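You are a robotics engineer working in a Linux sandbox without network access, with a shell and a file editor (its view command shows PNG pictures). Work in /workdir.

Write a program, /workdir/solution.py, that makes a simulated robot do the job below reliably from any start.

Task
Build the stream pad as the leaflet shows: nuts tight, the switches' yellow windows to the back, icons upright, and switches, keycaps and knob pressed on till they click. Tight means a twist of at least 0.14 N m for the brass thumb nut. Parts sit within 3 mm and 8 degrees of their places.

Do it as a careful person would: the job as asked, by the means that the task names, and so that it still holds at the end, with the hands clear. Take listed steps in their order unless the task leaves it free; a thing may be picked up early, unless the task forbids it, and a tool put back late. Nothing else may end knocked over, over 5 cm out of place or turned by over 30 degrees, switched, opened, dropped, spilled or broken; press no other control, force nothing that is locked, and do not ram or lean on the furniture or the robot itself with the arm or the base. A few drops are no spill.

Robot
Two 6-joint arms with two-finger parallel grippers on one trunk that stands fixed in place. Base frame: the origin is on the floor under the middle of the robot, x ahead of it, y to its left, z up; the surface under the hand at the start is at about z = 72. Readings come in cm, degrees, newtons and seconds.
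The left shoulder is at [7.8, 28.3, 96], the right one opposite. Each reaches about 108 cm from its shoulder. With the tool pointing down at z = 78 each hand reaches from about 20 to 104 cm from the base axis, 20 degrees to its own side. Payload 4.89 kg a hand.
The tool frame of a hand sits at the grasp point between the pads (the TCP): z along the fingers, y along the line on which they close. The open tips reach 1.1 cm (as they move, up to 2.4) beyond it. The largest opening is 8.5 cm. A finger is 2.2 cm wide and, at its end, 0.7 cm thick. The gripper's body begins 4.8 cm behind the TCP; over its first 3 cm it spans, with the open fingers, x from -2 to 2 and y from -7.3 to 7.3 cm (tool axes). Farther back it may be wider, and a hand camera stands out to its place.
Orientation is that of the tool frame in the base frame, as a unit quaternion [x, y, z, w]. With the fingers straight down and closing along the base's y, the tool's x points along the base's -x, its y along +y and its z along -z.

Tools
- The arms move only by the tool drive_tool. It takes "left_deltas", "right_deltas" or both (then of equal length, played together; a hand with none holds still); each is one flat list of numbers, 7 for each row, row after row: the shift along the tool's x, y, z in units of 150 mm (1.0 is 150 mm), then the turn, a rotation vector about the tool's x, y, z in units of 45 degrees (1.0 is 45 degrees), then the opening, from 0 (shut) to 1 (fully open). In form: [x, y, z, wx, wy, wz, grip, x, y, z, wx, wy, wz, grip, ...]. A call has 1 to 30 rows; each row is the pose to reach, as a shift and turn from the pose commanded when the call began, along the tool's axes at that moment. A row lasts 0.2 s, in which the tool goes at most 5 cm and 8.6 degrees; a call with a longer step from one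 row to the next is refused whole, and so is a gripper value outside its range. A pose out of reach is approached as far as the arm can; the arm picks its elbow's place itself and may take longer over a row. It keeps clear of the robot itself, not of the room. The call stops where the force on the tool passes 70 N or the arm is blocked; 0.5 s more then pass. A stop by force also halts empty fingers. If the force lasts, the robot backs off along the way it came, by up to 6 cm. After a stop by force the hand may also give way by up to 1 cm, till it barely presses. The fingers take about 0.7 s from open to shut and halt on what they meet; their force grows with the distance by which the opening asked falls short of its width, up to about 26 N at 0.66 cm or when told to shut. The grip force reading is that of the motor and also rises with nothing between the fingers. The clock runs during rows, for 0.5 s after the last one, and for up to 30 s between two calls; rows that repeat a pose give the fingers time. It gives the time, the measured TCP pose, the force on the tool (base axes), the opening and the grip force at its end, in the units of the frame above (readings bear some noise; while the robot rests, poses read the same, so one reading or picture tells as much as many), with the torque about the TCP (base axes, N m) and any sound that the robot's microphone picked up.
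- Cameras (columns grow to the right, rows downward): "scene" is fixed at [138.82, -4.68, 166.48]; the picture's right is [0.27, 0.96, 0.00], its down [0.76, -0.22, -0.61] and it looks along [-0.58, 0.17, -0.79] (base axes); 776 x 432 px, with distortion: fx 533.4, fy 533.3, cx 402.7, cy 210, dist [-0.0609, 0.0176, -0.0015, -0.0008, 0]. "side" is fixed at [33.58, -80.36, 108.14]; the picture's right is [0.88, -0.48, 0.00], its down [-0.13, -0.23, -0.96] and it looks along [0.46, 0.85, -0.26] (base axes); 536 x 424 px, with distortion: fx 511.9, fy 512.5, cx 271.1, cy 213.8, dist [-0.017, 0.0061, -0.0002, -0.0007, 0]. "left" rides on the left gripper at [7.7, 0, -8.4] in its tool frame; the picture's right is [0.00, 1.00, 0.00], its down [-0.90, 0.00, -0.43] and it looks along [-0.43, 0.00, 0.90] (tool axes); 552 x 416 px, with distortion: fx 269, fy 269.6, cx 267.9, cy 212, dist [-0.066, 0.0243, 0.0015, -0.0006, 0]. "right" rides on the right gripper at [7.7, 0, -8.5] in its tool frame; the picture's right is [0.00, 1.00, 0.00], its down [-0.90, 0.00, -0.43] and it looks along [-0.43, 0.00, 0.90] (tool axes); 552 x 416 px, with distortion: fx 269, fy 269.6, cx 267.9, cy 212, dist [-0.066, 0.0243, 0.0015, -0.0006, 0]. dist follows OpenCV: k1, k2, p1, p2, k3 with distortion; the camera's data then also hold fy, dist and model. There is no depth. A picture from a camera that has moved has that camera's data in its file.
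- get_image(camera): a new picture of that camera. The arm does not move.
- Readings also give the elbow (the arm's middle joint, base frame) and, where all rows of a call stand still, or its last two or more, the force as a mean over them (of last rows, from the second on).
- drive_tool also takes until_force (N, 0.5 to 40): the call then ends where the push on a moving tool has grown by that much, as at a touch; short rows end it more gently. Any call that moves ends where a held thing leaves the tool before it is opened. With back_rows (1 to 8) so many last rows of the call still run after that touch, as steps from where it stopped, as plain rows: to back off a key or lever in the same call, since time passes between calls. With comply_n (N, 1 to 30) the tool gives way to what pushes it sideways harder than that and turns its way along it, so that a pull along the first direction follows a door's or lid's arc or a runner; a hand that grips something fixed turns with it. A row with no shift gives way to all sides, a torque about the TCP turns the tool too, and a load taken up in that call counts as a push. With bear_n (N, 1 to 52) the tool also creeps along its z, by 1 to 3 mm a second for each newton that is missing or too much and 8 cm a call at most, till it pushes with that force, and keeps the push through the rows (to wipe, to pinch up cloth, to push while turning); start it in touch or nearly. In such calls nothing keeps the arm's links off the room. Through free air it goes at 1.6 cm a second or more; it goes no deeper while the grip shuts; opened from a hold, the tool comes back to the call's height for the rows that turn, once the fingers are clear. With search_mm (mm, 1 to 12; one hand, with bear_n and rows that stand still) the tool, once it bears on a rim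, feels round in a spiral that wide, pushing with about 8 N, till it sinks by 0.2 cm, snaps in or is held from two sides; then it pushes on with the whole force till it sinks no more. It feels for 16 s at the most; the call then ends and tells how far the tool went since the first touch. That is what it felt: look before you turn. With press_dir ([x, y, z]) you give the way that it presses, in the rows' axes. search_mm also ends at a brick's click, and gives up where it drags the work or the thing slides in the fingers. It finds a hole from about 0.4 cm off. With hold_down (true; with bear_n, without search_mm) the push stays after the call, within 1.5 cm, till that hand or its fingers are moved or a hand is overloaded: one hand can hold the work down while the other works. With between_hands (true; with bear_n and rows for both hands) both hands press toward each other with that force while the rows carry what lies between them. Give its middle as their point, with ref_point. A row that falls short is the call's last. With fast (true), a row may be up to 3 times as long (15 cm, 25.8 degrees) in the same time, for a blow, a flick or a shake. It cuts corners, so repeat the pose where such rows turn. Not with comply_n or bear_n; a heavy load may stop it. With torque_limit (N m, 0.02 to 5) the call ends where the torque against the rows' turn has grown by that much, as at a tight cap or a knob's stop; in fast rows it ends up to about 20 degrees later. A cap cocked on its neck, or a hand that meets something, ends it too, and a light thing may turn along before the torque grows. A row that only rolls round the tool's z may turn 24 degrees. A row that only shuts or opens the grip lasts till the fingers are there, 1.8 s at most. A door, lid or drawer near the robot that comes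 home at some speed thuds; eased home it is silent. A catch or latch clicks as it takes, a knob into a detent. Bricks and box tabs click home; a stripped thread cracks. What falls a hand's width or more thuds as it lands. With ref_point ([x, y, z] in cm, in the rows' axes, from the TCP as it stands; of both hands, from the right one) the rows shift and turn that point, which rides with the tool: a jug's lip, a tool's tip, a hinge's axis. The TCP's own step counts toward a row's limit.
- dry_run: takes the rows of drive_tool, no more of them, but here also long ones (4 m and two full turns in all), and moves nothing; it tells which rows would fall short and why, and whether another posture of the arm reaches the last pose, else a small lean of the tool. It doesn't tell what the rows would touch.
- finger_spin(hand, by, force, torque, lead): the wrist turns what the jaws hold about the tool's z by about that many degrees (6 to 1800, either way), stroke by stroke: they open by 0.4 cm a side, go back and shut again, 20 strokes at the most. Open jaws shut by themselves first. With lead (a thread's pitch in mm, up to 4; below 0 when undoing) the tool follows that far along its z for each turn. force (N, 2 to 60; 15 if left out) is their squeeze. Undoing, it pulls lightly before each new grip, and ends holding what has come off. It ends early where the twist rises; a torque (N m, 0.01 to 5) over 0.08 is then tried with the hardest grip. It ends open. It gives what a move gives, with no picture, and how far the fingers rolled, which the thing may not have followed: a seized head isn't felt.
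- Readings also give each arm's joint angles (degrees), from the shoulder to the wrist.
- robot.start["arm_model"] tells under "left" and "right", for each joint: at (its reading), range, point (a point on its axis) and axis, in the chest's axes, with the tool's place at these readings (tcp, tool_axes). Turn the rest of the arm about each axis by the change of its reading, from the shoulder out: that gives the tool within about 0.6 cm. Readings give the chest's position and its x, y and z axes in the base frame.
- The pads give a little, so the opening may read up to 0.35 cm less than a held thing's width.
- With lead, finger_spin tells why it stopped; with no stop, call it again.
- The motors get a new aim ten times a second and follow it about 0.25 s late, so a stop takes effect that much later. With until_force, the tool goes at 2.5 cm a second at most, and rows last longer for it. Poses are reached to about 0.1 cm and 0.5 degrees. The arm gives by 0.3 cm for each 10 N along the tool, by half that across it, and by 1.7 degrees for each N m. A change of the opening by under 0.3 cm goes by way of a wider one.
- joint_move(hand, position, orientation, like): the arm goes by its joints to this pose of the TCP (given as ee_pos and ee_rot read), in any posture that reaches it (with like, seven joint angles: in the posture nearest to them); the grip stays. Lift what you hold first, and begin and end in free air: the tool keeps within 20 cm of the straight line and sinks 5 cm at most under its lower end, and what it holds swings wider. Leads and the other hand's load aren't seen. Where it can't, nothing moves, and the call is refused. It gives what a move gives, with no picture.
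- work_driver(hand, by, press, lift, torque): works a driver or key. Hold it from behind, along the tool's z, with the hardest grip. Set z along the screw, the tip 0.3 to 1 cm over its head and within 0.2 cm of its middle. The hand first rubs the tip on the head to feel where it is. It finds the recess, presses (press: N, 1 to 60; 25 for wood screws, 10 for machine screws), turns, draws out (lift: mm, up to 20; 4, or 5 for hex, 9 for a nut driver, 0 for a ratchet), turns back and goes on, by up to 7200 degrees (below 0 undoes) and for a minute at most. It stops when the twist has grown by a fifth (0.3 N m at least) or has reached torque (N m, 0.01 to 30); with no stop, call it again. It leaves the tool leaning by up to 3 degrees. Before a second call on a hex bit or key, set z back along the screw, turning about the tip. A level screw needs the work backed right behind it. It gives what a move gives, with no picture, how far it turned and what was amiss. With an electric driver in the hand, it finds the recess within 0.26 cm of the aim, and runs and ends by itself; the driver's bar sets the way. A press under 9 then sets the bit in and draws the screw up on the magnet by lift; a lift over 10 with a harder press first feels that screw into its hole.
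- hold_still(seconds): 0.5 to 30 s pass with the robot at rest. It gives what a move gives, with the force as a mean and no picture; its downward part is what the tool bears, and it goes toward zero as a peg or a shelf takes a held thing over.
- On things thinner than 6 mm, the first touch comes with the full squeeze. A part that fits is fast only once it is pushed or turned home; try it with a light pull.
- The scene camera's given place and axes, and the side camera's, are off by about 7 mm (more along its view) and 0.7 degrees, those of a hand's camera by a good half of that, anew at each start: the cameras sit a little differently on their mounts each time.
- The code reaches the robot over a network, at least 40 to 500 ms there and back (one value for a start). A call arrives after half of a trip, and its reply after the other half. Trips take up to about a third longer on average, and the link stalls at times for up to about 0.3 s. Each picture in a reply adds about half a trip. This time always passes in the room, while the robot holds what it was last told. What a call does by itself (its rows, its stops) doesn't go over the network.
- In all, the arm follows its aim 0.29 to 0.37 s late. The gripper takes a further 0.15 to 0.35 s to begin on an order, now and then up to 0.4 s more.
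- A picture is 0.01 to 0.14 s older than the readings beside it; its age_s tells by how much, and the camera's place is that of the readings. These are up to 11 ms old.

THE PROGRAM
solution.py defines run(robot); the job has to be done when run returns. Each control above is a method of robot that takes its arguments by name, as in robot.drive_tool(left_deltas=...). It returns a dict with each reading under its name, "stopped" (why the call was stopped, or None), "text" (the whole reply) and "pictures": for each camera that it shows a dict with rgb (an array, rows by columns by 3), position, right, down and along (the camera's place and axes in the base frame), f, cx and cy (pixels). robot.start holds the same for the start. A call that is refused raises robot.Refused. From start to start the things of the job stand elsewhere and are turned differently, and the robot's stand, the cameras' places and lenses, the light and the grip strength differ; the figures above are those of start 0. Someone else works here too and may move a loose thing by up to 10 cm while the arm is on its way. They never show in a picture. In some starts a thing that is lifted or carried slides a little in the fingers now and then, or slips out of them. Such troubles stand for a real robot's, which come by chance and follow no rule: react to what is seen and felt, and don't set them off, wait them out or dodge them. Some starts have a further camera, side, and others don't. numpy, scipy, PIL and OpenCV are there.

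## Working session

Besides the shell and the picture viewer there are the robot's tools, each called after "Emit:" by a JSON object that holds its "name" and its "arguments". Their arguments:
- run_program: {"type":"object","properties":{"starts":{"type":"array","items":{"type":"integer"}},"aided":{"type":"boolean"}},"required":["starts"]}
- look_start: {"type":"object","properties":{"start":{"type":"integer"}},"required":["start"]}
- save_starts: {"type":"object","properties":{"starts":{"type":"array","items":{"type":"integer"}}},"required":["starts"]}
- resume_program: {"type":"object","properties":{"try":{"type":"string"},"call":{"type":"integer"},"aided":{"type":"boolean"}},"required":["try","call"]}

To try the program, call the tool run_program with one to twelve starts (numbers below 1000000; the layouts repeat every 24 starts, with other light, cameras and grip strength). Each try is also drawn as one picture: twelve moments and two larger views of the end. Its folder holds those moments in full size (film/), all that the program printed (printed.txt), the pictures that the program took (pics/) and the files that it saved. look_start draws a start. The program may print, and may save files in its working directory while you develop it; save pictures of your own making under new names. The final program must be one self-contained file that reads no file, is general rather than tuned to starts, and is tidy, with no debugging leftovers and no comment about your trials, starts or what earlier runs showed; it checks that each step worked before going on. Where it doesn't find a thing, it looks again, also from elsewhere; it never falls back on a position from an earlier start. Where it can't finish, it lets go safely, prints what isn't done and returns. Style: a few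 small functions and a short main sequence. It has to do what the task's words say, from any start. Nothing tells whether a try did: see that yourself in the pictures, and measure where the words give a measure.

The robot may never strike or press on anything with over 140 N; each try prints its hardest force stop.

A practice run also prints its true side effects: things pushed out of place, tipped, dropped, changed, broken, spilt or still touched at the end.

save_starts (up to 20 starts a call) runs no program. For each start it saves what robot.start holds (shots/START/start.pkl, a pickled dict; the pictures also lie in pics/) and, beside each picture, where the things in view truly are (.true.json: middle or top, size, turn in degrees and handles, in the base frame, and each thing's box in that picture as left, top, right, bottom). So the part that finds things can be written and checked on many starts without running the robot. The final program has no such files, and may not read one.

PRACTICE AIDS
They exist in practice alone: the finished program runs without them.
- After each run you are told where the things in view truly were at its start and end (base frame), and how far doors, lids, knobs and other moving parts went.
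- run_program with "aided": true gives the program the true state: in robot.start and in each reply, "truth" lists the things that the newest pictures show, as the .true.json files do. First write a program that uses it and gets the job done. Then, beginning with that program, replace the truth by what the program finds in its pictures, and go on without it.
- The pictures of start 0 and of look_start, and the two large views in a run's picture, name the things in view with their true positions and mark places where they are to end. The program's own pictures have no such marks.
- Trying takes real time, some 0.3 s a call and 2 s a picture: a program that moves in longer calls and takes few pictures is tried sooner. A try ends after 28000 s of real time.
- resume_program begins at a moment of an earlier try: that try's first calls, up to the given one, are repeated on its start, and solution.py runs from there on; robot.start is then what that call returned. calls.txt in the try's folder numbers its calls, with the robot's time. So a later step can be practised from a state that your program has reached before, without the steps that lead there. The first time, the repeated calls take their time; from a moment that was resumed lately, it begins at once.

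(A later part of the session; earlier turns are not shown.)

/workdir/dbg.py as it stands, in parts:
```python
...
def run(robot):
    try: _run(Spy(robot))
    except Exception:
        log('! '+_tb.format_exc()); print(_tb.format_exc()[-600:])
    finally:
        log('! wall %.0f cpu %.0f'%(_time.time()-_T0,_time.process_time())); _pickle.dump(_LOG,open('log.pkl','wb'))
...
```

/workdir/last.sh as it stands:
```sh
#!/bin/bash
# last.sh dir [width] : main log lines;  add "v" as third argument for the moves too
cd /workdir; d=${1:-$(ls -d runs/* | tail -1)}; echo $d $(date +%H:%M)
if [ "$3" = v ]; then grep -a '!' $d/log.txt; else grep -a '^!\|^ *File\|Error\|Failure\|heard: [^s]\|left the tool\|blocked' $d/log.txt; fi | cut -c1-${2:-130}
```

Emit:
{"name": "run_program", "arguments": {"starts": [1,2,3,4,5,6,7,8,9,10,11,12], "aided": true}}

```text
start 1: the program ran to its end; ended at 272 s after 188 calls; force stops 0; side effects: none; picture: runs/019_start1/film.png
truly, at the start (base frame, cm): pad circuit board middle [71.7, 39.5, 74.8], turned -90.0 degrees; plate foam middle [80.7, 39.5, 74.1], turned -90.0 degrees; switch plate middle [89.7, 39.5, 74.0], turned -90.0 degrees; brass thumb nut middle [82.8, 13.1, 73.6], turned 82.0 degrees; brass thumb nut middle [66.0, 23.3, 73.6], turned 135.0 degrees; hot swap switch middle [79.0, 0.2, 73.7], turned -13.0 degrees; hot swap switch middle [87.7, 7.1, 73.7], turned -98.0 degrees; hot swap switch middle [95.6, -1.1, 73.7], turned -159.0 degrees; hot swap switch middle [72.6, -22.2, 73.7], turned -2.0 degrees; hot swap switch middle [69.5, 7.8, 73.7], turned -140.0 degrees; hot swap switch middle [75.8, -17.4, 73.7], turned 146.0 degrees; hot swap switch middle [95.2, 7.5, 73.7], turned 137.0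 degrees; red icon keycap middle [83.6, 20.1, 73.4], turned -151.0 degrees; orange icon keycap middle [94.4, -5.8, 73.4], turned -34.0 degrees; yellow icon keycap middle [58.9, -9.0, 72.5], turned 43.0 degrees; green icon keycap middle [66.4, 3.7, 73.4], turned 125.0 degrees
truly, at the end (base frame, cm): pad circuit board middle [76.3, 11.5, 75.4], turned -90.0 degrees; plate foam middle [80.7, 39.5, 74.1], turned -90.0 degrees; switch plate middle [89.7, 39.5, 74.0], turned -90.0 degrees; brass thumb nut middle [82.8, 13.1, 73.6], turned 82.0 degrees; brass thumb nut middle [66.0, 23.3, 73.6], turned 135.0 degrees; hot swap switch middle [79.0, 0.2, 73.7], turned -13.0 degrees; hot swap switch middle [87.7, 7.1, 73.7], turned -98.0 degrees; hot swap switch middle [95.6, -1.1, 73.7], turned -159.0 degrees; hot swap switch middle [72.6, -22.2, 73.7], turned -2.0 degrees; hot swap switch middle [69.5, 7.8, 73.7], turned -140.0 degrees; hot swap switch middle [75.8, -17.4, 73.7], turned 146.0 degrees; hot swap switch middle [95.2, 7.5, 73.7], turned 137.0 degrees; red icon keycap middle [83.6, 20.1, 73.4], turned -151.0 degrees; orange icon keycap middle [94.4, -5.8, 73.4], turned -34.0 degrees; yellow icon keycap middle [58.9, -9.0, 72.5], turned 43.0 degrees; green icon keycap middle [66.4, 3.7, 73.4], turned 125.0 degrees
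Traceback (most recent call last):
  File "solution.py", line 1414, in run
    try: _run(Spy(robot))
         ~~~~^^^^^^^^^^^^
  File "solution.py", line 1372, in run
    build(bench)
    ~~~~~^^^^^^^
  File "solution.py", line 1355, in build
    persist(bench, lay, slab)
    ~~~~~~~^^^^^^^^^^^^^^^^^^
  File "solution.py", line 1349, in persist
    raise Failure(reason)
<run_path>.Failure: the grip missed

start 2: the program ran to its end; ended at 3033 s after 1552 calls; force stops 0; side effects: none; picture: runs/019_start2/film.png
truly, at the start (base frame, cm): pad circuit board middle [71.7, 29.5, 74.8], turned -90.0 degrees; plate foam middle [80.7, 29.5, 74.1], turned -90.0 degrees; switch plate middle [89.7, 29.5, 74.0], turned -90.0 degrees; brass thumb nut middle [86.5, -3.7, 73.6], turned -36.0 degrees; brass thumb nut middle [81.1, 15.0, 73.6], turned 19.0 degrees; hot swap switch middle [69.9, -13.8, 73.7], turned -178.0 degrees; hot swap switch middle [93.4, -29.4, 73.7], turned 95.0 degrees; hot swap switch middle [70.9, -28.7, 73.7], turned 58.0 degrees; hot swap switch middle [91.9, -18.3, 73.7], turned -104.0 degrees; hot swap switch middle [91.2, 4.3, 73.7], turned 11.0 degrees; hot swap switch middle [78.8, -31.8, 73.7], turned -107.0 degrees; hot swap switch middle [85.1, -40.1, 72.8], turned -114.0 degrees; red icon keycap middle [76.2, -9.7, 73.4], turned 6.0 degrees; orange icon keycap middle [81.5, -15.1, 73.4], turned -54.0 degrees; yellow icon keycap middle [74.0, -16.9, 73.4], turned -115.0 degrees; green icon keycap middle [78.5, -22.5, 73.4], turned 93.0 degrees
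truly, at the end (base frame, cm): pad circuit board middle [76.1, 1.4, 75.4], turned -93.0 degrees; plate foam middle [76.0, 1.4, 74.8], turned -93.0 degrees; switch plate middle [76.0, 1.4, 75.1], turned -93.0 degrees; brass thumb nut middle [76.4, 8.4, 75.8], turned -63.0 degrees; brass thumb nut middle [75.7, -5.6, 75.8], turned -40.0 degrees; hot swap switch middle [77.4, 4.9, 75.5], turned -93.0 degrees; hot swap switch middle [74.9, 2.6, 75.5], turned -93.0 degrees; hot swap switch middle [77.2, 0.1, 75.5], turned -94.0 degrees; hot swap switch middle [74.7, -2.2, 75.6], turned -93.0 degrees; hot swap switch middle [74.8, 0.2, 75.6], turned -93.0 degrees; hot swap switch middle [77.3, 2.5, 75.5], turned -94.0 degrees; hot swap switch middle [78.7, -8.3, 73.8], turned 161.0 degrees; red icon keycap middle [76.2, -9.7, 73.4], turned 6.0 degrees; orange icon keycap middle [81.5, -15.1, 73.4], turned -54.0 degrees; yellow icon keycap middle [74.0, -16.9, 73.4], turned -115.0 degrees; green icon keycap middle [78.5, -22.5, 73.4], turned 93.0 degrees
Traceback (most recent call last):
  File "solution.py", line 1414, in run
    try: _run(Spy(robot))
         ~~~~^^^^^^^^^^^^
  File "solution.py", line 1372, in run
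    build(bench)
    ~~~~~^^^^^^^
  File "solution.py", line 1360, in build
    persist(bench, fit, *job)
    ~~~~~~~^^^^^^^^^^^^^^^^^^
  File "solution.py", line 1349, in persist
    raise Failure(reason)
<run_path>.Failure: no switch is to be seen

start 3: the program ran to its end; ended at 1530 s after 802 calls; force stops 0; side effects: none; picture: runs/019_start3/film.png
truly, at the start (base frame, cm): pad circuit board middle [76.7, 24.5, 74.8], turned -90.0 degrees; plate foam middle [85.7, 24.5, 74.1], turned -90.0 degrees; switch plate middle [94.7, 24.5, 74.0], turned -90.0 degrees; brass thumb nut middle [64.4, -2.5, 72.7], turned -149.0 degrees; brass thumb nut middle [94.0, -14.8, 73.6], turned -38.0 degrees; hot swap switch middle [84.9, -43.7, 72.8], turned -99.0 degrees; hot swap switch middle [66.4, -12.3, 72.7], turned 42.0 degrees; hot swap switch middle [89.4, -8.7, 73.7], turned 51.0 degrees; hot swap switch middle [72.8, -25.5, 73.7], turned 124.0 degrees; hot swap switch middle [70.3, -3.7, 73.7], turned 17.0 degrees; hot swap switch middle [100.7, -17.8, 73.7], turned -58.0 degrees; hot swap switch middle [75.4, -29.0, 73.7], turned -23.0 degrees; red icon keycap middle [68.5, -22.7, 72.9], turned 112.0 degrees; orange icon keycap middle [86.3, -16.3, 73.4], turned -45.0 degrees; yellow icon keycap middle [100.8, -35.4, 73.4], turned -22.0 degrees; green icon keycap middle [76.1, -38.8, 73.4], turned 60.0 degrees
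truly, at the end (base frame, cm): pad circuit board middle [81.2, -3.6, 75.4], turned -89.0 degrees; plate foam middle [81.4, -3.5, 74.8], turned -89.0 degrees; switch plate middle [81.3, -3.6, 75.1], turned -89.0 degrees; brass thumb nut middle [81.2, 3.4, 75.8], turned -157.0 degrees; brass thumb nut middle [81.4, -10.6, 75.8], turned -104.0 degrees; hot swap switch middle [80.1, -2.4, 75.5], turned -89.0 degrees; hot swap switch middle [80.2, -4.8, 75.5], turned -90.0 degrees; hot swap switch middle [82.6, -4.8, 75.5], turned -89.0 degrees; hot swap switch middle [80.2, -7.2, 75.4], turned -89.0 degrees; hot swap switch middle [82.6, -2.4, 75.4], turned -89.0 degrees; hot swap switch middle [80.1, 0.0, 75.5], turned -89.0 degrees; hot swap switch middle [82.5, 0.1, 75.4], turned -89.0 degrees; red icon keycap middle [82.5, 0.1, 76.3], turned -90.0 degrees; orange icon keycap middle [82.6, -2.4, 76.3], turned -89.0 degrees; yellow icon keycap middle [82.6, -4.8, 76.3], turned -90.0 degrees; green icon keycap middle [80.1, 0.0, 76.3], turned -89.0 degrees

start 4: the program ran to its end; ended at 250 s after 188 calls; force stops 0; side effects: none; picture: runs/019_start4/film.png
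truly, at the start (base frame, cm): pad circuit board middle [66.7, 34.5, 74.8], turned -90.0 degrees; plate foam middle [75.7, 34.5, 74.1], turned -90.0 degrees; switch plate middle [84.7, 34.5, 74.0], turned -90.0 degrees; brass thumb nut middle [97.2, 14.5, 72.7], turned 1.0 degrees; brass thumb nut middle [58.3, 14.3, 73.0], turned 56.0 degrees; hot swap switch middle [86.3, 16.2, 73.7], turned 169.0 degrees; hot swap switch middle [60.7, -14.7, 73.7], turned -97.0 degrees; hot swap switch middle [76.5, -30.1, 73.8], turned 69.0 degrees; hot swap switch middle [93.2, -20.7, 72.8], turned 10.0 degrees; hot swap switch middle [87.1, -10.6, 73.7], turned 121.0 degrees; hot swap switch middle [73.0, -25.8, 73.7], turned -70.0 degrees; hot swap switch middle [66.4, -10.8, 73.7], turned -128.0 degrees; red icon keycap middle [91.1, 1.2, 73.4], turned -93.0 degrees; orange icon keycap middle [67.7, -26.0, 73.4], turned 95.0 degrees; yellow icon keycap middle [58.5, -0.2, 72.9], turned -126.0 degrees; green icon keycap middle [91.6, -36.3, 72.5], turned 139.0 degrees
truly, at the end (base frame, cm): pad circuit board middle [71.2, 6.5, 75.4], turned -90.0 degrees; plate foam middle [75.7, 34.5, 74.1], turned -90.0 degrees; switch plate middle [84.7, 34.5, 74.0], turned -90.0 degrees; brass thumb nut middle [97.2, 14.5, 72.7], turned 1.0 degrees; brass thumb nut middle [58.3, 14.3, 73.0], turned 56.0 degrees; hot swap switch middle [86.3, 16.2, 73.7], turned 169.0 degrees; hot swap switch middle [60.7, -14.7, 73.7], turned -97.0 degrees; hot swap switch middle [76.5, -30.0, 73.8], turned 69.0 degrees; hot swap switch middle [93.2, -20.7, 72.8], turned 10.0 degrees; hot swap switch middle [87.1, -10.6, 73.7], turned 121.0 degrees; hot swap switch middle [73.0, -25.8, 73.7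], turned -70.0 degrees; hot swap switch middle [66.4, -10.8, 73.7], turned -128.0 degrees; red icon keycap middle [91.1, 1.2, 73.4], turned -93.0 degrees; orange icon keycap middle [67.7, -26.0, 73.4], turned 95.0 degrees; yellow icon keycap middle [58.5, -0.2, 72.9], turned -126.0 degrees; green icon keycap middle [91.6, -36.3, 72.5], turned 139.0 degrees
Traceback (most recent call last):
  File "solution.py", line 1414, in run
    try: _run(Spy(robot))
         ~~~~^^^^^^^^^^^^
  File "solution.py", line 1372, in run
    build(bench)
    ~~~~~^^^^^^^
  File "solution.py", line 1355, in build
    persist(bench, lay, slab)
    ~~~~~~~^^^^^^^^^^^^^^^^^^
  File "solution.py", line 1349, in persist
    raise Failure(reason)
<run_path>.Failure: the grip missed

start 5: the program ran to its end; ended at 323 s after 203 calls; force stops 0; side effects: none; picture: runs/019_start5/film.png
truly, at the start (base frame, cm): pad circuit board middle [66.7, 24.5, 74.8], turned -90.0 degrees; plate foam middle [75.7, 24.5, 74.1], turned -90.0 degrees; switch plate middle [84.7, 24.5, 74.0], turned -90.0 degrees; brass thumb nut middle [81.9, 8.7, 73.6], turned 125.0 degrees; brass thumb nut middle [90.7, -7.2, 73.6], turned 123.0 degrees; hot swap switch middle [61.2, -9.4, 73.7], turned 44.0 degrees; hot swap switch middle [93.2, -36.4, 72.7], turned -117.0 degrees; hot swap switch middle [69.4, -40.5, 73.7], turned -154.0 degrees; hot swap switch middle [88.5, -34.7, 73.7], turned -65.0 degrees; hot swap switch middle [78.4, 3.3, 73.7], turned 15.0 degrees; hot swap switch middle [90.5, -1.6, 73.7], turned 145.0 degrees; hot swap switch middle [58.1, -18.4, 72.8], turned 29.0 degrees; red icon keycap middle [68.5, -30.6, 73.4], turned 155.0 degrees; orange icon keycap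 middle [58.9, 6.4, 73.0], turned 142.0 degrees; yellow icon keycap middle [73.2, -41.0, 73.4], turned -170.0 degrees; green icon keycap middle [71.2, -25.6, 73.4], turned -164.0 degrees
truly, at the end (base frame, cm): pad circuit board middle [71.1, -4.2, 75.4], turned -90.0 degrees; plate foam middle [75.7, 24.5, 74.1], turned -90.0 degrees; switch plate middle [84.7, 24.5, 74.0], turned -90.0 degrees; brass thumb nut middle [81.9, 8.7, 73.6], turned 125.0 degrees; brass thumb nut middle [90.7, -7.2, 73.6], turned 123.0 degrees; hot swap switch middle [61.2, -9.4, 73.7], turned 44.0 degrees; hot swap switch middle [93.2, -36.4, 72.7], turned -117.0 degrees; hot swap switch middle [69.4, -40.5, 73.7], turned -154.0 degrees; hot swap switch middle [88.5, -34.7, 73.7], turned -65.0 degrees; hot swap switch middle [78.4, 3.3, 73.7], turned 15.0 degrees; hot swap switch middle [90.5, -1.6, 73.7], turned 145.0 degrees; hot swap switch middle [58.1, -18.4, 72.8], turned 29.0 degrees; red icon keycap middle [68.5, -30.6, 73.4], turned 155.0 degrees; orange icon keycap middle [58.9, 6.4, 73.0], turned 143.0 degrees; yellow icon keycap middle [73.2, -41.0, 73.4], turned -170.0 degrees; green icon keycap middle [71.2, -25.6, 73.4], turned -164.0 degrees
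Traceback (most recent call last):
  File "solution.py", line 1414, in run
    try: _run(Spy(robot))
         ~~~~^^^^^^^^^^^^
  File "solution.py", line 1372, in run
    build(bench)
    ~~~~~^^^^^^^
  File "solution.py", line 1355, in build
    persist(bench, lay, slab)
    ~~~~~~~^^^^^^^^^^^^^^^^^^
  File "solution.py", line 1349, in persist
    raise Failure(reason)
<run_path>.Failure: the grip missed

start 6: the program ran to its end; ended at 280 s after 193 calls; force stops 0; side effects: none; picture: runs/019_start6/film.png
truly, at the start (base frame, cm): pad circuit board middle [71.7, 29.5, 74.8], turned -90.0 degrees; plate foam middle [80.7, 29.5, 74.1], turned -90.0 degrees; switch plate middle [89.7, 29.5, 74.0], turned -90.0 degrees; brass thumb nut middle [91.4, 0.7, 73.6], turned 130.0 degrees; brass thumb nut middle [60.5, 11.0, 72.7], turned -72.0 degrees; hot swap switch middle [71.4, -29.3, 73.7], turned -49.0 degrees; hot swap switch middle [81.1, -10.5, 73.7], turned -34.0 degrees; hot swap switch middle [94.3, -29.7, 73.7], turned -42.0 degrees; hot swap switch middle [74.7, -16.8, 73.7], turned 76.0 degrees; hot swap switch middle [73.0, -23.0, 73.7], turned 31.0 degrees; hot swap switch middle [93.5, -6.2, 73.7], turned -6.0 degrees; hot swap switch middle [95.3, -1.2, 73.7], turned 119.0 degrees; red icon keycap middle [69.1, -24.4, 73.4], turned 98.0 degrees; orange icon keycap middle [78.5, -22.4, 73.4], turned -16.0 degrees; yellow icon keycap middle [62.0, -4.1, 72.5], turned -83.0 degrees; green icon keycap middle [92.7, -23.5, 73.4], turned 168.0 degrees
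truly, at the end (base frame, cm): pad circuit board middle [76.3, 1.4, 75.4], turned -90.0 degrees; plate foam middle [80.7, 29.5, 74.1], turned -90.0 degrees; switch plate middle [89.7, 29.5, 74.0], turned -90.0 degrees; brass thumb nut middle [91.4, 0.7, 73.6], turned 130.0 degrees; brass thumb nut middle [60.5, 11.0, 72.7], turned -72.0 degrees; hot swap switch middle [71.4, -29.3, 73.7], turned -49.0 degrees; hot swap switch middle [81.1, -10.5, 73.7], turned -34.0 degrees; hot swap switch middle [94.3, -29.7, 73.7], turned -42.0 degrees; hot swap switch middle [74.7, -16.8, 73.7], turned 76.0 degrees; hot swap switch middle [73.0, -23.0, 73.7], turned 31.0 degrees; hot swap switch middle [93.5, -6.2, 73.7], turned -6.0 degrees; hot swap switch middle [95.3, -1.2, 73.7], turned 119.0 degrees; red icon keycap middle [69.1, -24.4, 73.4], turned 98.0 degrees; orange icon keycap middle [78.5, -22.4, 73.4], turned -16.0 degrees; yellow icon keycap middle [62.0, -4.1, 72.5], turned -83.0 degrees; green icon keycap middle [92.7, -23.5, 73.4], turned 168.0 degrees
Traceback (most recent call last):
  File "solution.py", line 1414, in run
    try: _run(Spy(robot))
         ~~~~^^^^^^^^^^^^
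  File "solution.py", line 1372, in run
    build(bench)
    ~~~~~^^^^^^^
  File "solution.py", line 1355, in build
    persist(bench, lay, slab)
    ~~~~~~~^^^^^^^^^^^^^^^^^^
  File "solution.py", line 1349, in persist
    raise Failure(reason)
<run_path>.Failure: the grip missed

start 7: the program ran to its end; ended at 280 s after 178 calls; force stops 0; side effects: none; picture: runs/019_start7/film.png
truly, at the start (base frame, cm): pad circuit board middle [66.7, 24.5, 74.8], turned -90.0 degrees; plate foam middle [75.7, 24.5, 74.1], turned -90.0 degrees; switch plate middle [84.7, 24.5, 74.0], turned -90.0 degrees; brass thumb nut middle [78.0, -2.2, 73.6], turned 116.0 degrees; brass thumb nut middle [67.4, 12.3, 73.6], turned 135.0 degrees; hot swap switch middle [62.2, -16.7, 73.7], turned -87.0 degrees; hot swap switch middle [63.3, -21.0, 73.7], turned 119.0 degrees; hot swap switch middle [89.4, -9.7, 73.7], turned 107.0 degrees; hot swap switch middle [60.4, -25.1, 73.7], turned -43.0 degrees; hot swap switch middle [92.7, 1.3, 72.8], turned -176.0 degrees; hot swap switch middle [60.8, -35.6, 73.7], turned 98.0 degrees; hot swap switch middle [72.5, -24.9, 73.7], turned -76.0 degrees; red icon keycap middle [58.9, -0.4, 73.0], turned -167.0 degrees; orange icon keycap middle [67.7, -39.5, 73.4], turned -92.0 degrees; yellow icon keycap middle [63.0, 0.4, 73.4], turned 146.0 degrees; green icon keycap middle [88.3, -51.2, 72.5], turned -51.0 degrees
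truly, at the end (base frame, cm): pad circuit board middle [71.2, -3.5, 75.4], turned -90.0 degrees; plate foam middle [75.7, 24.5, 74.1], turned -90.0 degrees; switch plate middle [84.7, 24.5, 74.0], turned -90.0 degrees; brass thumb nut middle [78.0, -2.2, 73.6], turned 116.0 degrees; brass thumb nut middle [67.4, 12.3, 73.6], turned 135.0 degrees; hot swap switch middle [62.2, -16.7, 73.7], turned -87.0 degrees; hot swap switch middle [63.3, -21.0, 73.7], turned 119.0 degrees; hot swap switch middle [89.4, -9.7, 73.7], turned 107.0 degrees; hot swap switch middle [60.4, -25.1, 73.7], turned -43.0 degrees; hot swap switch middle [92.7, 1.3, 72.8], turned -176.0 degrees; hot swap switch middle [60.8, -35.6, 73.7], turned 98.0 degrees; hot swap switch middle [72.5, -24.9, 73.7], turned -76.0 degrees; red icon keycap middle [58.9, -0.4, 73.0], turned -167.0 degrees; orange icon keycap middle [67.7, -39.5, 73.4], turned -92.0 degrees; yellow icon keycap middle [63.0, 0.4, 73.4], turned 146.0 degrees; green icon keycap middle [88.3, -51.2, 72.5], turned -51.0 degrees
Traceback (most recent call last):
  File "solution.py", line 1414, in run
    try: _run(Spy(robot))
         ~~~~^^^^^^^^^^^^
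  File "solution.py", line 1372, in run
    build(bench)
    ~~~~~^^^^^^^
  File "solution.py", line 1355, in build
    persist(bench, lay, slab)
    ~~~~~~~^^^^^^^^^^^^^^^^^^
  File "solution.py", line 1349, in persist
    raise Failure(reason)
<run_path>.Failure: the grip missed

start 8: the program ran to its end; ended at 300 s after 182 calls; force stops 0; side effects: none; picture: runs/019_start8/film.png
truly, at the start (base frame, cm): pad circuit board middle [66.7, 34.5, 74.8], turned -90.0 degrees; plate foam middle [75.7, 34.5, 74.1], turned -90.0 degrees; switch plate middle [84.7, 34.5, 74.0], turned -90.0 degrees; brass thumb nut middle [56.9, 15.5, 72.7], turned -150.0 degrees; brass thumb nut middle [88.3, 14.5, 73.6], turned 30.0 degrees; hot swap switch middle [93.8, 0.2, 72.8], turned 118.0 degrees; hot swap switch middle [58.1, -22.7, 72.8], turned -132.0 degrees; hot swap switch middle [84.5, -5.1, 73.7], turned 37.0 degrees; hot swap switch middle [78.8, -33.7, 72.8], turned 123.0 degrees; hot swap switch middle [63.0, -22.2, 73.7], turned -91.0 degrees; hot swap switch middle [89.0, -21.0, 73.7], turned -148.0 degrees; hot swap switch middle [72.0, -11.0, 73.7], turned -170.0 degrees; red icon keycap middle [78.8, 14.3, 73.4], turned -70.0 degrees; orange icon keycap middle [72.1, -33.0, 72.5], turned 51.0 degrees; yellow icon keycap middle [88.3, -6.2, 73.4], turned 58.0 degrees; green icon keycap middle [60.2, -8.3, 73.4], turned -146.0 degrees
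truly, at the end (base frame, cm): pad circuit board middle [71.3, 6.4, 75.4], turned -90.0 degrees; plate foam middle [75.7, 34.5, 74.1], turned -90.0 degrees; switch plate middle [84.7, 34.5, 74.0], turned -90.0 degrees; brass thumb nut middle [56.9, 15.5, 72.7], turned -150.0 degrees; brass thumb nut middle [88.3, 14.5, 73.6], turned 30.0 degrees; hot swap switch middle [93.8, 0.2, 72.8], turned 118.0 degrees; hot swap switch middle [58.1, -22.7, 72.8], turned -132.0 degrees; hot swap switch middle [84.5, -5.1, 73.7], turned 37.0 degrees; hot swap switch middle [78.8, -33.7, 72.8], turned 123.0 degrees; hot swap switch middle [63.0, -22.2, 73.7], turned -91.0 degrees; hot swap switch middle [89.0, -21.0, 73.7], turned -148.0 degrees; hot swap switch middle [72.0, -11.0, 73.7], turned -170.0 degrees; red icon keycap middle [78.8, 14.3, 73.4], turned -70.0 degrees; orange icon keycap middle [72.1, -33.0, 72.5], turned 51.0 degrees; yellow icon keycap middle [88.3, -6.2, 73.4], turned 58.0 degrees; green icon keycap middle [60.2, -8.3, 73.4], turned -146.0 degrees
Traceback (most recent call last):
  File "solution.py", line 1414, in run
    try: _run(Spy(robot))
         ~~~~^^^^^^^^^^^^
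  File "solution.py", line 1372, in run
    build(bench)
    ~~~~~^^^^^^^
  File "solution.py", line 1355, in build
    persist(bench, lay, slab)
    ~~~~~~~^^^^^^^^^^^^^^^^^^
  File "solution.py", line 1349, in persist
    raise Failure(reason)
<run_path>.Failure: the grip missed

start 9: the program ran to its end; ended at 1477 s after 840 calls; force stops 0; side effects: none; picture: runs/019_start9/film.png
truly, at the start (base frame, cm): pad circuit board middle [71.7, 29.5, 74.8], turned -90.0 degrees; plate foam middle [80.7, 29.5, 74.1], turned -90.0 degrees; switch plate middle [89.7, 29.5, 74.0], turned -90.0 degrees; brass thumb nut middle [85.3, -6.7, 73.6], turned 140.0 degrees; brass thumb nut middle [69.0, 9.6, 73.6], turned 69.0 degrees; hot swap switch middle [89.2, 11.5, 73.7], turned 19.0 degrees; hot swap switch middle [65.7, -19.5, 73.7], turned 164.0 degrees; hot swap switch middle [74.7, -37.9, 72.8], turned 18.0 degrees; hot swap switch middle [70.9, -20.4, 73.7], turned 177.0 degrees; hot swap switch middle [94.5, -21.6, 73.7], turned -178.0 degrees; hot swap switch middle [61.2, -9.9, 72.8], turned -118.0 degrees; hot swap switch middle [88.2, -12.3, 73.7], turned -80.0 degrees; red icon keycap middle [97.5, -0.7, 73.0], turned 171.0 degrees; orange icon keycap middle [63.9, -18.2, 72.9], turned 99.0 degrees; yellow icon keycap middle [78.4, -14.5, 73.4], turned 180.0 degrees; green icon keycap middle [65.7, 1.6, 73.4], turned -84.0 degrees
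truly, at the end (base frame, cm): pad circuit board middle [75.0, 1.5, 75.4], turned -92.0 degrees; plate foam middle [74.9, 1.5, 74.8], turned -92.0 degrees; switch plate middle [75.0, 1.4, 75.1], turned -92.0 degrees; brass thumb nut middle [74.7, -5.6, 75.8], turned 94.0 degrees; brass thumb nut middle [75.2, 8.4, 75.8], turned 52.0 degrees; hot swap switch middle [76.2, 2.5, 75.4], turned -92.0 degrees; hot swap switch middle [73.9, 5.0, 75.5], turned -93.0 degrees; hot swap switch middle [73.8, 2.6, 75.4], turned -93.0 degrees; hot swap switch middle [76.1, 0.1, 75.4], turned -91.0 degrees; hot swap switch middle [76.4, 4.9, 75.4], turned -93.0 degrees; red icon keycap middle [76.4, 4.9, 76.3], turned -93.0 degrees; orange icon keycap middle [76.2, 2.5, 76.3], turned -93.0 degrees; yellow icon keycap middle [76.1, 0.1, 76.3], turned -91.0 degrees; green icon keycap middle [73.9, 5.0, 76.3], turned -94.0 degrees; blue icon keycap middle [73.8, 2.6, 76.3], turned -93.0 degrees; purple icon keycap middle [73.7, 0.2, 76.3], turned -93.0 degrees

start 10: the program ran to its end; ended at 279 s after 186 calls; force stops 0; side effects: none; picture: runs/019_start10/film.png
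truly, at the start (base frame, cm): pad circuit board middle [71.7, 34.5, 74.8], turned -90.0 degrees; plate foam middle [80.7, 34.5, 74.1], turned -90.0 degrees; switch plate middle [89.7, 34.5, 74.0], turned -90.0 degrees; brass thumb nut middle [93.8, 17.3, 73.6], turned 104.0 degrees; brass thumb nut middle [87.6, 10.8, 73.6], turned 41.0 degrees; hot swap switch middle [82.3, -6.5, 73.7], turned -50.0 degrees; hot swap switch middle [90.4, -13.5, 73.7], turned -46.0 degrees; hot swap switch middle [67.0, -8.4, 73.7], turned 84.0 degrees; hot swap switch middle [98.1, -7.9, 72.7], turned -14.0 degrees; hot swap switch middle [72.1, -32.6, 72.8], turned -155.0 degrees; hot swap switch middle [84.3, -14.4, 73.7], turned 28.0 degrees; hot swap switch middle [99.1, -24.2, 72.7], turned 99.0 degrees; red icon keycap middle [81.4, 19.6, 73.4], turned 2.0 degrees; orange icon keycap middle [65.4, 1.6, 73.4], turned -72.0 degrees; yellow icon keycap middle [82.4, -1.9, 73.4], turned -30.0 degrees; green icon keycap middle [92.8, -9.1, 73.4], turned 106.0 degrees
truly, at the end (base frame, cm): pad circuit board middle [76.2, 6.4, 75.4], turned -90.0 degrees; plate foam middle [80.7, 34.5, 74.1], turned -90.0 degrees; switch plate middle [89.7, 34.5, 74.0], turned -90.0 degrees; brass thumb nut middle [93.8, 17.3, 73.6], turned 104.0 degrees; brass thumb nut middle [87.6, 10.8, 73.6], turned 41.0 degrees; hot swap switch middle [82.3, -6.5, 73.7], turned -50.0 degrees; hot swap switch middle [90.4, -13.5, 73.7], turned -46.0 degrees; hot swap switch middle [67.0, -8.4, 73.7], turned 84.0 degrees; hot swap switch middle [98.1, -7.9, 72.7], turned -14.0 degrees; hot swap switch middle [72.1, -32.6, 72.8], turned -155.0 degrees; hot swap switch middle [84.3, -14.4, 73.7],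 turned 28.0 degrees; hot swap switch middle [99.1, -24.2, 72.7], turned 99.0 degrees; red icon keycap middle [81.4, 19.6, 73.4], turned 2.0 degrees; orange icon keycap middle [65.4, 1.6, 73.4], turned -72.0 degrees; yellow icon keycap middle [82.4, -1.9, 73.4], turned -30.0 degrees; green icon keycap middle [92.8, -9.1, 73.4], turned 106.0 degrees
Traceback (most recent call last):
  File "solution.py", line 1414, in run
    try: _run(Spy(robot))
         ~~~~^^^^^^^^^^^^
  File "solution.py", line 1372, in run
    build(bench)
    ~~~~~^^^^^^^
  File "solution.py", line 1355, in build
    persist(bench, lay, slab)
    ~~~~~~~^^^^^^^^^^^^^^^^^^
  File "solution.py", line 1349, in persist
    raise Failure(reason)
<run_path>.Failure: the grip missed

start 11: the program ran to its end; ended at 291 s after 185 calls; force stops 0; side effects: none; picture: runs/019_start11/film.png
truly, at the start (base frame, cm): pad circuit board middle [71.7, 34.5, 74.8], turned -90.0 degrees; plate foam middle [80.7, 34.5, 74.1], turned -90.0 degrees; switch plate middle [89.7, 34.5, 74.0], turned -90.0 degrees; brass thumb nut middle [86.8, 16.3, 73.6], turned -155.0 degrees; brass thumb nut middle [91.0, 20.8, 73.6], turned 59.0 degrees; hot swap switch middle [93.9, -18.7, 73.7], turned -166.0 degrees; hot swap switch middle [70.6, -29.0, 73.7], turned -116.0 degrees; hot swap switch middle [81.2, -19.3, 73.7], turned -169.0 degrees; hot swap switch middle [77.0, -8.8, 73.7], turned -158.0 degrees; hot swap switch middle [66.5, -29.3, 73.7], turned 86.0 degrees; hot swap switch middle [62.4, -18.5, 72.7], turned 159.0 degrees; hot swap switch middle [78.3, -4.9, 73.7], turned 130.0 degrees; red icon keycap middle [97.5, -0.4, 72.9], turned 101.0 degrees; orange icon keycap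 middle [67.1, -21.9, 73.4], turned 156.0 degrees; yellow icon keycap middle [93.2, 6.6, 73.4], turned 39.0 degrees; green icon keycap middle [59.1, 6.8, 72.5], turned 32.0 degrees
truly, at the end (base frame, cm): pad circuit board middle [76.3, 6.4, 75.4], turned -90.0 degrees; plate foam middle [80.7, 34.5, 74.1], turned -90.0 degrees; switch plate middle [89.7, 34.5, 74.0], turned -90.0 degrees; brass thumb nut middle [86.8, 16.3, 73.6], turned -155.0 degrees; brass thumb nut middle [91.0, 20.8, 73.6], turned 59.0 degrees; hot swap switch middle [93.9, -18.7, 73.7], turned -166.0 degrees; hot swap switch middle [70.6, -29.0, 73.7], turned -116.0 degrees; hot swap switch middle [81.2, -19.3, 73.7], turned -169.0 degrees; hot swap switch middle [77.0, -8.8, 73.7], turned -158.0 degrees; hot swap switch middle [66.5, -29.3, 73.7], turned 86.0 degrees; hot swap switch middle [62.4, -18.5, 72.7], turned 159.0 degrees; hot swap switch middle [78.3, -4.9, 73.7], turned 130.0 degrees; red icon keycap middle [97.5, -0.4, 72.9], turned 100.0 degrees; orange icon keycap middle [67.1, -21.9, 73.4], turned 156.0 degrees; yellow icon keycap middle [93.2, 6.6, 73.4], turned 39.0 degrees; green icon keycap middle [59.1, 6.8, 72.5], turned 32.0 degrees
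Traceback (most recent call last):
  File "solution.py", line 1414, in run
    try: _run(Spy(robot))
         ~~~~^^^^^^^^^^^^
  File "solution.py", line 1372, in run
    build(bench)
    ~~~~~^^^^^^^
  File "solution.py", line 1355, in build
    persist(bench, lay, slab)
    ~~~~~~~^^^^^^^^^^^^^^^^^^
  File "solution.py", line 1349, in persist
    raise Failure(reason)
<run_path>.Failure: the grip missed

start 12: the program ran to its end; ended at 297 s after 180 calls; force stops 0; side effects: none; picture: runs/019_start12/film.png
truly, at the start (base frame, cm): pad circuit board middle [66.7, 24.5, 74.8], turned -90.0 degrees; plate foam middle [75.7, 24.5, 74.1], turned -90.0 degrees; switch plate middle [84.7, 24.5, 74.0], turned -90.0 degrees; brass thumb nut middle [57.7, 7.4, 72.7], turned 109.0 degrees; brass thumb nut middle [89.4, -2.6, 73.6], turned 44.0 degrees; hot swap switch middle [62.3, -11.4, 73.7], turned -165.0 degrees; hot swap switch middle [73.0, -39.3, 73.7], turned -170.0 degrees; hot swap switch middle [84.8, -22.4, 73.7], turned 29.0 degrees; hot swap switch middle [68.9, -39.0, 73.7], turned -180.0 degrees; hot swap switch middle [73.9, -22.1, 73.7], turned 171.0 degrees; hot swap switch middle [60.3, -35.9, 73.7], turned -97.0 degrees; hot swap switch middle [87.2, -34.4, 73.7], turned -149.0 degrees; red icon keycap middle [79.0, -2.3, 73.4], turned -46.0 degrees; orange icon keycap middle [62.6, -1.9, 73.4], turned -161.0 degrees; yellow icon keycap middle [61.7, -31.2, 73.4], turned -114.0 degrees; green icon keycap middle [84.8, -48.1, 72.5], turned -9.0 degrees
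truly, at the end (base frame, cm): pad circuit board middle [71.1, -3.5, 75.4], turned -90.0 degrees; plate foam middle [75.7, 24.5, 74.1], turned -90.0 degrees; switch plate middle [84.7, 24.5, 74.0], turned -90.0 degrees; brass thumb nut middle [57.7, 7.4, 72.7], turned 109.0 degrees; brass thumb nut middle [89.4, -2.6, 73.6], turned 44.0 degrees; hot swap switch middle [62.3, -11.4, 73.7], turned -165.0 degrees; hot swap switch middle [73.0, -39.3, 73.7], turned -170.0 degrees; hot swap switch middle [84.8, -22.4, 73.7], turned 29.0 degrees; hot swap switch middle [68.9, -39.0, 73.7], turned -180.0 degrees; hot swap switch middle [73.9, -22.1, 73.7], turned 171.0 degrees; hot swap switch middle [60.3, -35.9, 73.7], turned -97.0 degrees; hot swap switch middle [87.2, -34.4, 73.7], turned -149.0 degrees; red icon keycap middle [79.0, -2.3, 73.4], turned -46.0 degrees; orange icon keycap middle [62.6, -1.9, 73.4], turned -161.0 degrees; yellow icon keycap middle [61.7, -31.2, 73.4], turned -114.0 degrees; green icon keycap middle [84.8, -48.1, 72.5], turned -9.0 degrees
Traceback (most recent call last):
  File "solution.py", line 1414, in run
    try: _run(Spy(robot))
         ~~~~^^^^^^^^^^^^
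  File "solution.py", line 1372, in run
    build(bench)
    ~~~~~^^^^^^^
  File "solution.py", line 1355, in build
    persist(bench, lay, slab)
    ~~~~~~~^^^^^^^^^^^^^^^^^^
  File "solution.py", line 1349, in persist
    raise Failure(reason)
<run_path>.Failure: the grip missed
```

```bash
cd /workdir; sed -i 's/; print(_tb.format_exc()\[-600:\])/; print(_tb.format_exc().splitlines()[-1])/' dbg.py; for s in 1 2 3 4 5 6 7 8 9 10 11 12; do echo -n "$s: "; grep -a -B3 -m1 "grip missed" runs/019_start$s/log.txt | head -1| cut -c1-100; tail -1 runs/019_start$s/log.txt; done; grep -a " w [345]\.[0-9]* *$" runs/019_start{2,3,9}/log.txt | grep '!' | head -12 | cut -c1-120
```

```text
1: 93 ! l t143  [76.23 11.36 77.07] F [ 2.6 -0.4  8.5] w 0.0 
! wall 417 cpu 21
2: ! wall 4925 cpu 724
3: ! wall 2810 cpu 44
4: 91 ! l t128  [70.27  6.63 78.53] F [ 0.5 -0.7 -0.5] w 0.0 
! wall 372 cpu 23
5: 96 ! l t164  [71.37 -4.57 77.07] F [5.4 0.  8.8] w 0.0 
! wall 489 cpu 23
6: 94 ! l t143  [76.39  1.73 77.05] F [ 1.9 -0.6  2.7] w 0.02 
! wall 394 cpu 20
7: 91 ! l t149  [70.79 -3.07 77.68] F [-0.8 -0.6  0. ] w 0.01 
! wall 408 cpu 21
8: 92 ! l t156  [71.34  6.28 77.04] F [ 1.6 -1.1  2.2] w 0.0 
! wall 443 cpu 21
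9: ! wall 2755 cpu 67
10: 95 ! l t147  [76.4   6.16 77.04] F [ 1.6 -0.3  2.9] w 0.0 
! wall 415 cpu 22
11: 93 ! l t153  [76.37  6.28 77.04] F [1.  0.  3.8] w 0.01 
! wall 431 cpu 23
12: 92 ! l t154  [71.26 -3.84 77.05] F [-1.  -0.3 10.9] w 0.01 
! wall 449 cpu 19
runs/019_start2/log.txt:63 ! l t96  [71.72 29.46 75.54] F [-0.1  0.2  1.2] w 5.4 
runs/019_start2/log.txt:97 ! l t142  [80.73 29.53 75.6 ] F [-0.7 -0.3 -0.3] w 5.41 
runs/019_start2/log.txt:130 ! l t188  [89.69 29.47 75.55] F [0.  0.6 0.4] w 5.36 
runs/019_start2/log.txt:150 ! r t220  [86.37 -3.73 78.66] F [ 1.6 -0.3  0. ] w 3.5 
runs/019_start2/log.txt:154 ! r t224 {'until_force': 4} [86.51 -3.7  75.89] F [-0.5 -0.7 -0.2] w 3.5 
runs/019_start2/log.txt:166 ! r t240  [76.15  8.44 78.51] F [ 0.6  0.5 -0.8] w 3.05 
runs/019_start2/log.txt:174 ! r t408  [76.14  8.52 78.25] F [-0.7 -1.2 -0.3] w 3.64 
runs/019_start2/log.txt:182 ! l t421  [80.98 14.94 78.81] F [-0.4  0.4 -0.2] w 3.48 
runs/019_start2/log.txt:187 ! l t426 {'until_force': 4} [80.99 15.01 75.95] F [0.4 0.7 0.4] w 3.48 
runs/019_start2/log.txt:201 ! l t460  [75.48 -5.73 78.47] F [0.3 0.  0.2] w 3.03 
runs/019_start2/log.txt:202 ! l t461  [76.15 -5.47 78.13] F [-4.8 -3.8  2.1] w 3.12 
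runs/019_start2/log.txt:209 ! l t631  [75.72 -5.62 78.13] F [-0.4  0.1 -0.1] w 3.64 
```

```bash
cd /workdir && ./last.sh runs/019_start2 125 | grep -v "checkpoint\|^! pad" | head -150
```

```text
runs/019_start2 01:32
! locate 0.67 [76.22  1.49 74.44] [ 0.    0.   -0.28]
! locate 0.9 [71.73 29.48 73.95] [-0.16  0.62 -0.15]
! in hand 0.82 [-0.04  0.02  0.04] [ 0.46 -0.    0.04]
! height [0.05 0.03 0.3 ]
! locate 0.84 [76.24  1.52 74.55] [-0.8   0.74 -0.26]
! locate 0.69 [76.23  1.5  74.44] [ 0.    0.   -0.28]
! locate 0.7 [80.74 29.5  74.14] [-0.33  0.68 -0.18]
! in hand 0.73 [-0.02  0.02  0.03] [ 0.87 -0.    0.26]
! height [-0.05  0.03  0.17]
! locate 0.49 [76.22  1.51 74.86] [-0.35  0.09 -0.16]
! locate 0.71 [76.21  1.49 74.44] [ 0.    0.   -0.29]
! locate 0.98 [89.74 29.48 73.98] [-0.09 -0.45 -0.17]
! in hand 0.91 [-0.02  0.03  0.04] [ 0.38 -0.    0.12]
! height [-0.01 -0.    0.24]
! locate 0.9 [76.21  1.47 75.12] [-0.18 -0.53 -0.25]
! ===== nut (0, 7)
! found nut [86.52 -3.7  73.54] tilt 0 yaw 86 score 4.7
! hold -0.10 4.69 4.69
! height [-0.02  0.02  0.48] []
! ===== nut (0, -7)
! found nut [81.12 15.03 73.54] tilt 0 yaw 74 score 4.6
! hold 0.05 4.26 4.26
! height [0.02 0.01 1.14] []
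! height [-0.68 -0.17  0.37] []
! locate 0.62 [76.07  1.39 74.44] [ 0.    0.   -3.06]
! ===== switch (1.2, -1.2)
! found switch [ 85.08 -40.06  72.74] tilt 0 yaw -25 score 2.7
231 ! r t661  [77.69 -2.59 80.8 ] F [-0.6 -0.1  0.5] w 0.0 STOP stopped in row 9 (right hand): the held thing left the tool; 
! trouble while holding: it slipped out of the fingers
! TROUBLE it slipped out of the fingers [77.68 -2.51 80.84]
! locate 0.62 [76.06  1.4  74.44] [ 0.    0.   -3.04]
! found switch [ 70.92 -28.64  73.64] tilt 0 yaw 147 score 2.3
! hold -0.05 0.50 0.50
! height [0.06 0.03 0.03] ['snap']
! ===== switch (1.2, 1.2)
! found switch [ 78.8  -31.74  73.64] tilt 0 yaw -17 score 2.3
! hold -0.05 0.42 0.42
! height [ 0.05 -0.04  0.01] ['snap']
! ===== switch (1.2, 3.6)
! found switch [ 69.91 -13.74  73.64] tilt 0 yaw -88 score 2.0
! hold -0.05 0.53 0.53
! height [ 0.03 -0.02  0.  ] ['snap']
! ===== switch (-1.2, -3.6)
! found switch [ 91.92 -18.26  73.64] tilt 0 yaw -15 score 2.2
! hold -0.10 0.31 0.31
! height [-0.02 -0.02  0.01] ['snap']
! ===== switch (-1.2, -1.2)
! found switch [91.22  4.35 73.64] tilt 0 yaw 100 score 2.0
! bring in left [0.   0.   2.09] 2.559999942779541 tool z [ 0.02 -0.14 -0.99] end -8.0
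! found switch [87.68 10.56 73.64] tilt 0 yaw 1 score 1.9
! trouble while holding: it slipped out of the fingers
! TROUBLE it slipped out of the fingers [87.68 10.6  80.87]
! locate 0.64 [76.05  1.42 74.44] [ 0.    0.   -2.92]
! found switch [87.67 10.58 73.64] tilt 0 yaw -0 score 1.9
! hold -0.90 0.24 0.21
! height [ 0.03 -0.02  0.01] ['snap']
431 ! l t955  [74.77  0.19 77.85] F [-0.1  0.4  0. ] w 1.98  heard: pop
! ===== switch (-1.2, 1.2)
! examined switch [ 94.46 -33.49  73.54] 1.2 -> None
! found switch [ 93.43 -29.36  73.64] tilt 0 yaw -176 score 0.8
! bring in right [0.   0.   2.09] 2.559999942779541 tool z [ 0.  0. -1.] end 0.0
! found switch [ 69.51 -22.3   73.64] tilt 0 yaw 90 score 2.1
! hold -0.10 0.39 0.39
! height [-0.06 -0.02 -0.04] ['snap']
480 ! r t1024  [75.01  2.63 77.75] F [ 0.1 -0.1  2.6] w 2.01  heard: pop
! ===== switch (-1.2, 3.6)
! examined switch [ 94.59 -22.43  73.54] 0.9 -> None
! examined switch [ 94.47 -33.43  73.54] 1.1 -> None
! examined switch [ 94.41 -21.87  73.54] 1.0 -> None
! examined nut [76.18 10.17 73.54] 4.6 -> None
! examined pink [ 74.16 -31.98  73.32] 3.8 -> pink
! examined knob [68.13 -7.23 73.54] 3.6 -> knob
! examined purple [97.04 -1.13 72.64] 3.2 -> purple
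! examined blue [59.09  5.72 72.64] 3.1 -> blue
! examined red [76.29 -9.67 73.54] 3.1 -> red
! examined yellow [ 74.21 -16.89  73.54] 3.1 -> yellow
! examined orange [ 81.51 -15.12  73.54] 3.0 -> orange
! examined green [ 78.69 -22.58  73.54] 2.8 -> green
! examined switch [ 94.47 -33.73  73.54] 0.6 -> None
! examined switch [ 38.48 -12.11  72.64] 0.8 -> None
! examined switch [ 84.62 -22.45  73.65] 0.9 -> None
! TROUBLE no switch is to be seen [ 77.2  -49.76  85.22]
! locate 0.57 [76.05  1.39 74.44] [ 0.    0.   -2.91]
! examined switch [ 94.48 -33.41  73.54] 1.2 -> None
! examined switch [ 94.56 -22.42  73.54] 0.9 -> None
! examined switch [ 94.48 -33.47  73.54] 0.9 -> None
! examined nut [76.14 10.2  73.54] 4.6 -> None
! examined nut [74.5  -6.79 73.54] 4.3 -> None
! examined purple [96.54 -0.98 73.32] 4.0 -> purple
! examined pink [ 74.22 -32.08  73.32] 3.9 -> pink
! examined orange [ 81.53 -15.04  73.32] 3.5 -> orange
! examined knob [68.11 -7.46 73.69] 3.5 -> knob
! examined yellow [ 74.02 -16.84  73.32] 3.4 -> yellow
! examined blue [58.99  5.4  72.42] 3.4 -> blue
! examined green [ 78.55 -22.47  73.32] 3.3 -> green
! examined red [76.24 -9.66 73.32] 3.3 -> red
! found switch [78.69 -8.29 73.68] tilt 77 yaw 151 score 0.8
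! bring in left [-0.7   0.    2.59] 2.0518544126000897 tool z [-0.26 -0.46 -0.85] end 34.0
! TROUBLE the fingers met something on the way down [79.06 -7.69 79.18]
! locate 0.62 [76.04  1.41 74.44] [ 0.    0.   -2.91]
! examined switch [ 94.48 -33.46  73.54] 0.9 -> None
! examined switch [ 94.47 -21.94  73.54] 0.9 -> None
! found switch [78.71 -8.21 73.76] tilt 68 yaw 64 score 0.7
! bring in left [-0.7   0.    2.59] 2.0154160073640743 tool z [-0.19 -0.49 -0.85] end 34.0
! TROUBLE the fingers met something on the way down [78.97 -7.57 79.27]
! locate 0.62 [76.05  1.4  74.44] [ 0.    0.   -2.88]
! examined switch [ 94.47 -33.48  73.54] 1.3 -> None
! examined switch [ 94.44 -21.9   73.54] 0.9 -> None
! examined switch [78.71 -8.21 73.76] 0.7 -> None
! examined switch [ 94.47 -21.88  73.54] 1.0 -> None
! examined switch [ 94.63 -33.61  73.54] 1.0 -> None
! examined nut [76.14 10.17 73.54] 4.6 -> None
! examined pink [ 74.24 -32.08  73.32] 3.9 -> pink
! examined purple [96.54 -0.99 73.32] 3.8 -> purple
! examined orange [ 81.53 -15.03  73.32] 3.6 -> orange
! examined yellow [ 74.04 -16.85  73.32] 3.5 -> yellow
! examined blue [58.97  5.38 72.42] 3.5 -> blue
! examined green [ 78.55 -22.45  73.32] 3.4 -> green
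! examined knob [68.11 -7.47 73.69] 3.4 -> knob
! examined red [76.2  -9.63 73.32] 3.3 -> red
! examined switch [ 94.5  -21.58  73.54] 0.6 -> None
! examined switch [ 38.58 -12.33  72.64] 0.7 -> None
! TROUBLE no switch is to be seen [ 77.17 -49.43  85.14]
! locate 0.61 [76.04  1.41 74.44] [ 0.   0.  -2.9]
! examined switch [ 94.43 -33.48  73.54] 1.1 -> None
! examined switch [ 94.52 -22.44  73.54] 0.7 -> None
! examined switch [ 94.43 -21.91  73.54] 1.1 -> None
! examined switch [ 94.45 -33.44  73.54] 0.9 -> None
! examined nut [76.13 10.2  73.54] 4.6 -> None
! examined nut [74.5  -6.73 73.54] 4.3 -> None
! examined pink [ 74.22 -32.08  73.32] 3.8 -> pink
! examined purple [96.55 -0.98 73.32] 3.7 -> purple
! examined orange [ 81.52 -15.04  73.32] 3.6 -> orange
! examined green [ 78.53 -22.46  73.32] 3.6 -> green
! examined yellow [ 74.04 -16.87  73.32] 3.5 -> yellow
! examined red [76.22 -9.64 73.32] 3.5 -> red
! examined blue [58.99  5.38 72.42] 3.5 -> blue
! examined knob [68.1  -7.45 73.69] 3.3 -> knob
! examined switch [ 94.47 -33.74  73.54] 0.7 -> None
! examined switch [ 38.57 -12.36  72.64] 0.8 -> None
! examined switch [ 38.1  -16.28  72.64] 0.6 -> None
! TROUBLE no switch is to be seen [ 77.21 -49.4   85.11]
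! locate 0.59 [76.03  1.4  74.44] [ 0.    0.   -2.94]
! examined switch [ 94.6  -33.59  73.54] 1.0 -> None
! examined switch [ 94.45 -21.92  73.54] 0.8 -> None
! examined switch [ 94.43 -21.89  73.54] 1.1 -> None
! examined switch [ 94.43 -33.44  73.54] 1.0 -> None
! examined nut [76.15 10.14 73.54] 4.6 -> None
! examined nut [74.54 -6.77 73.54] 4.3 -> None
```

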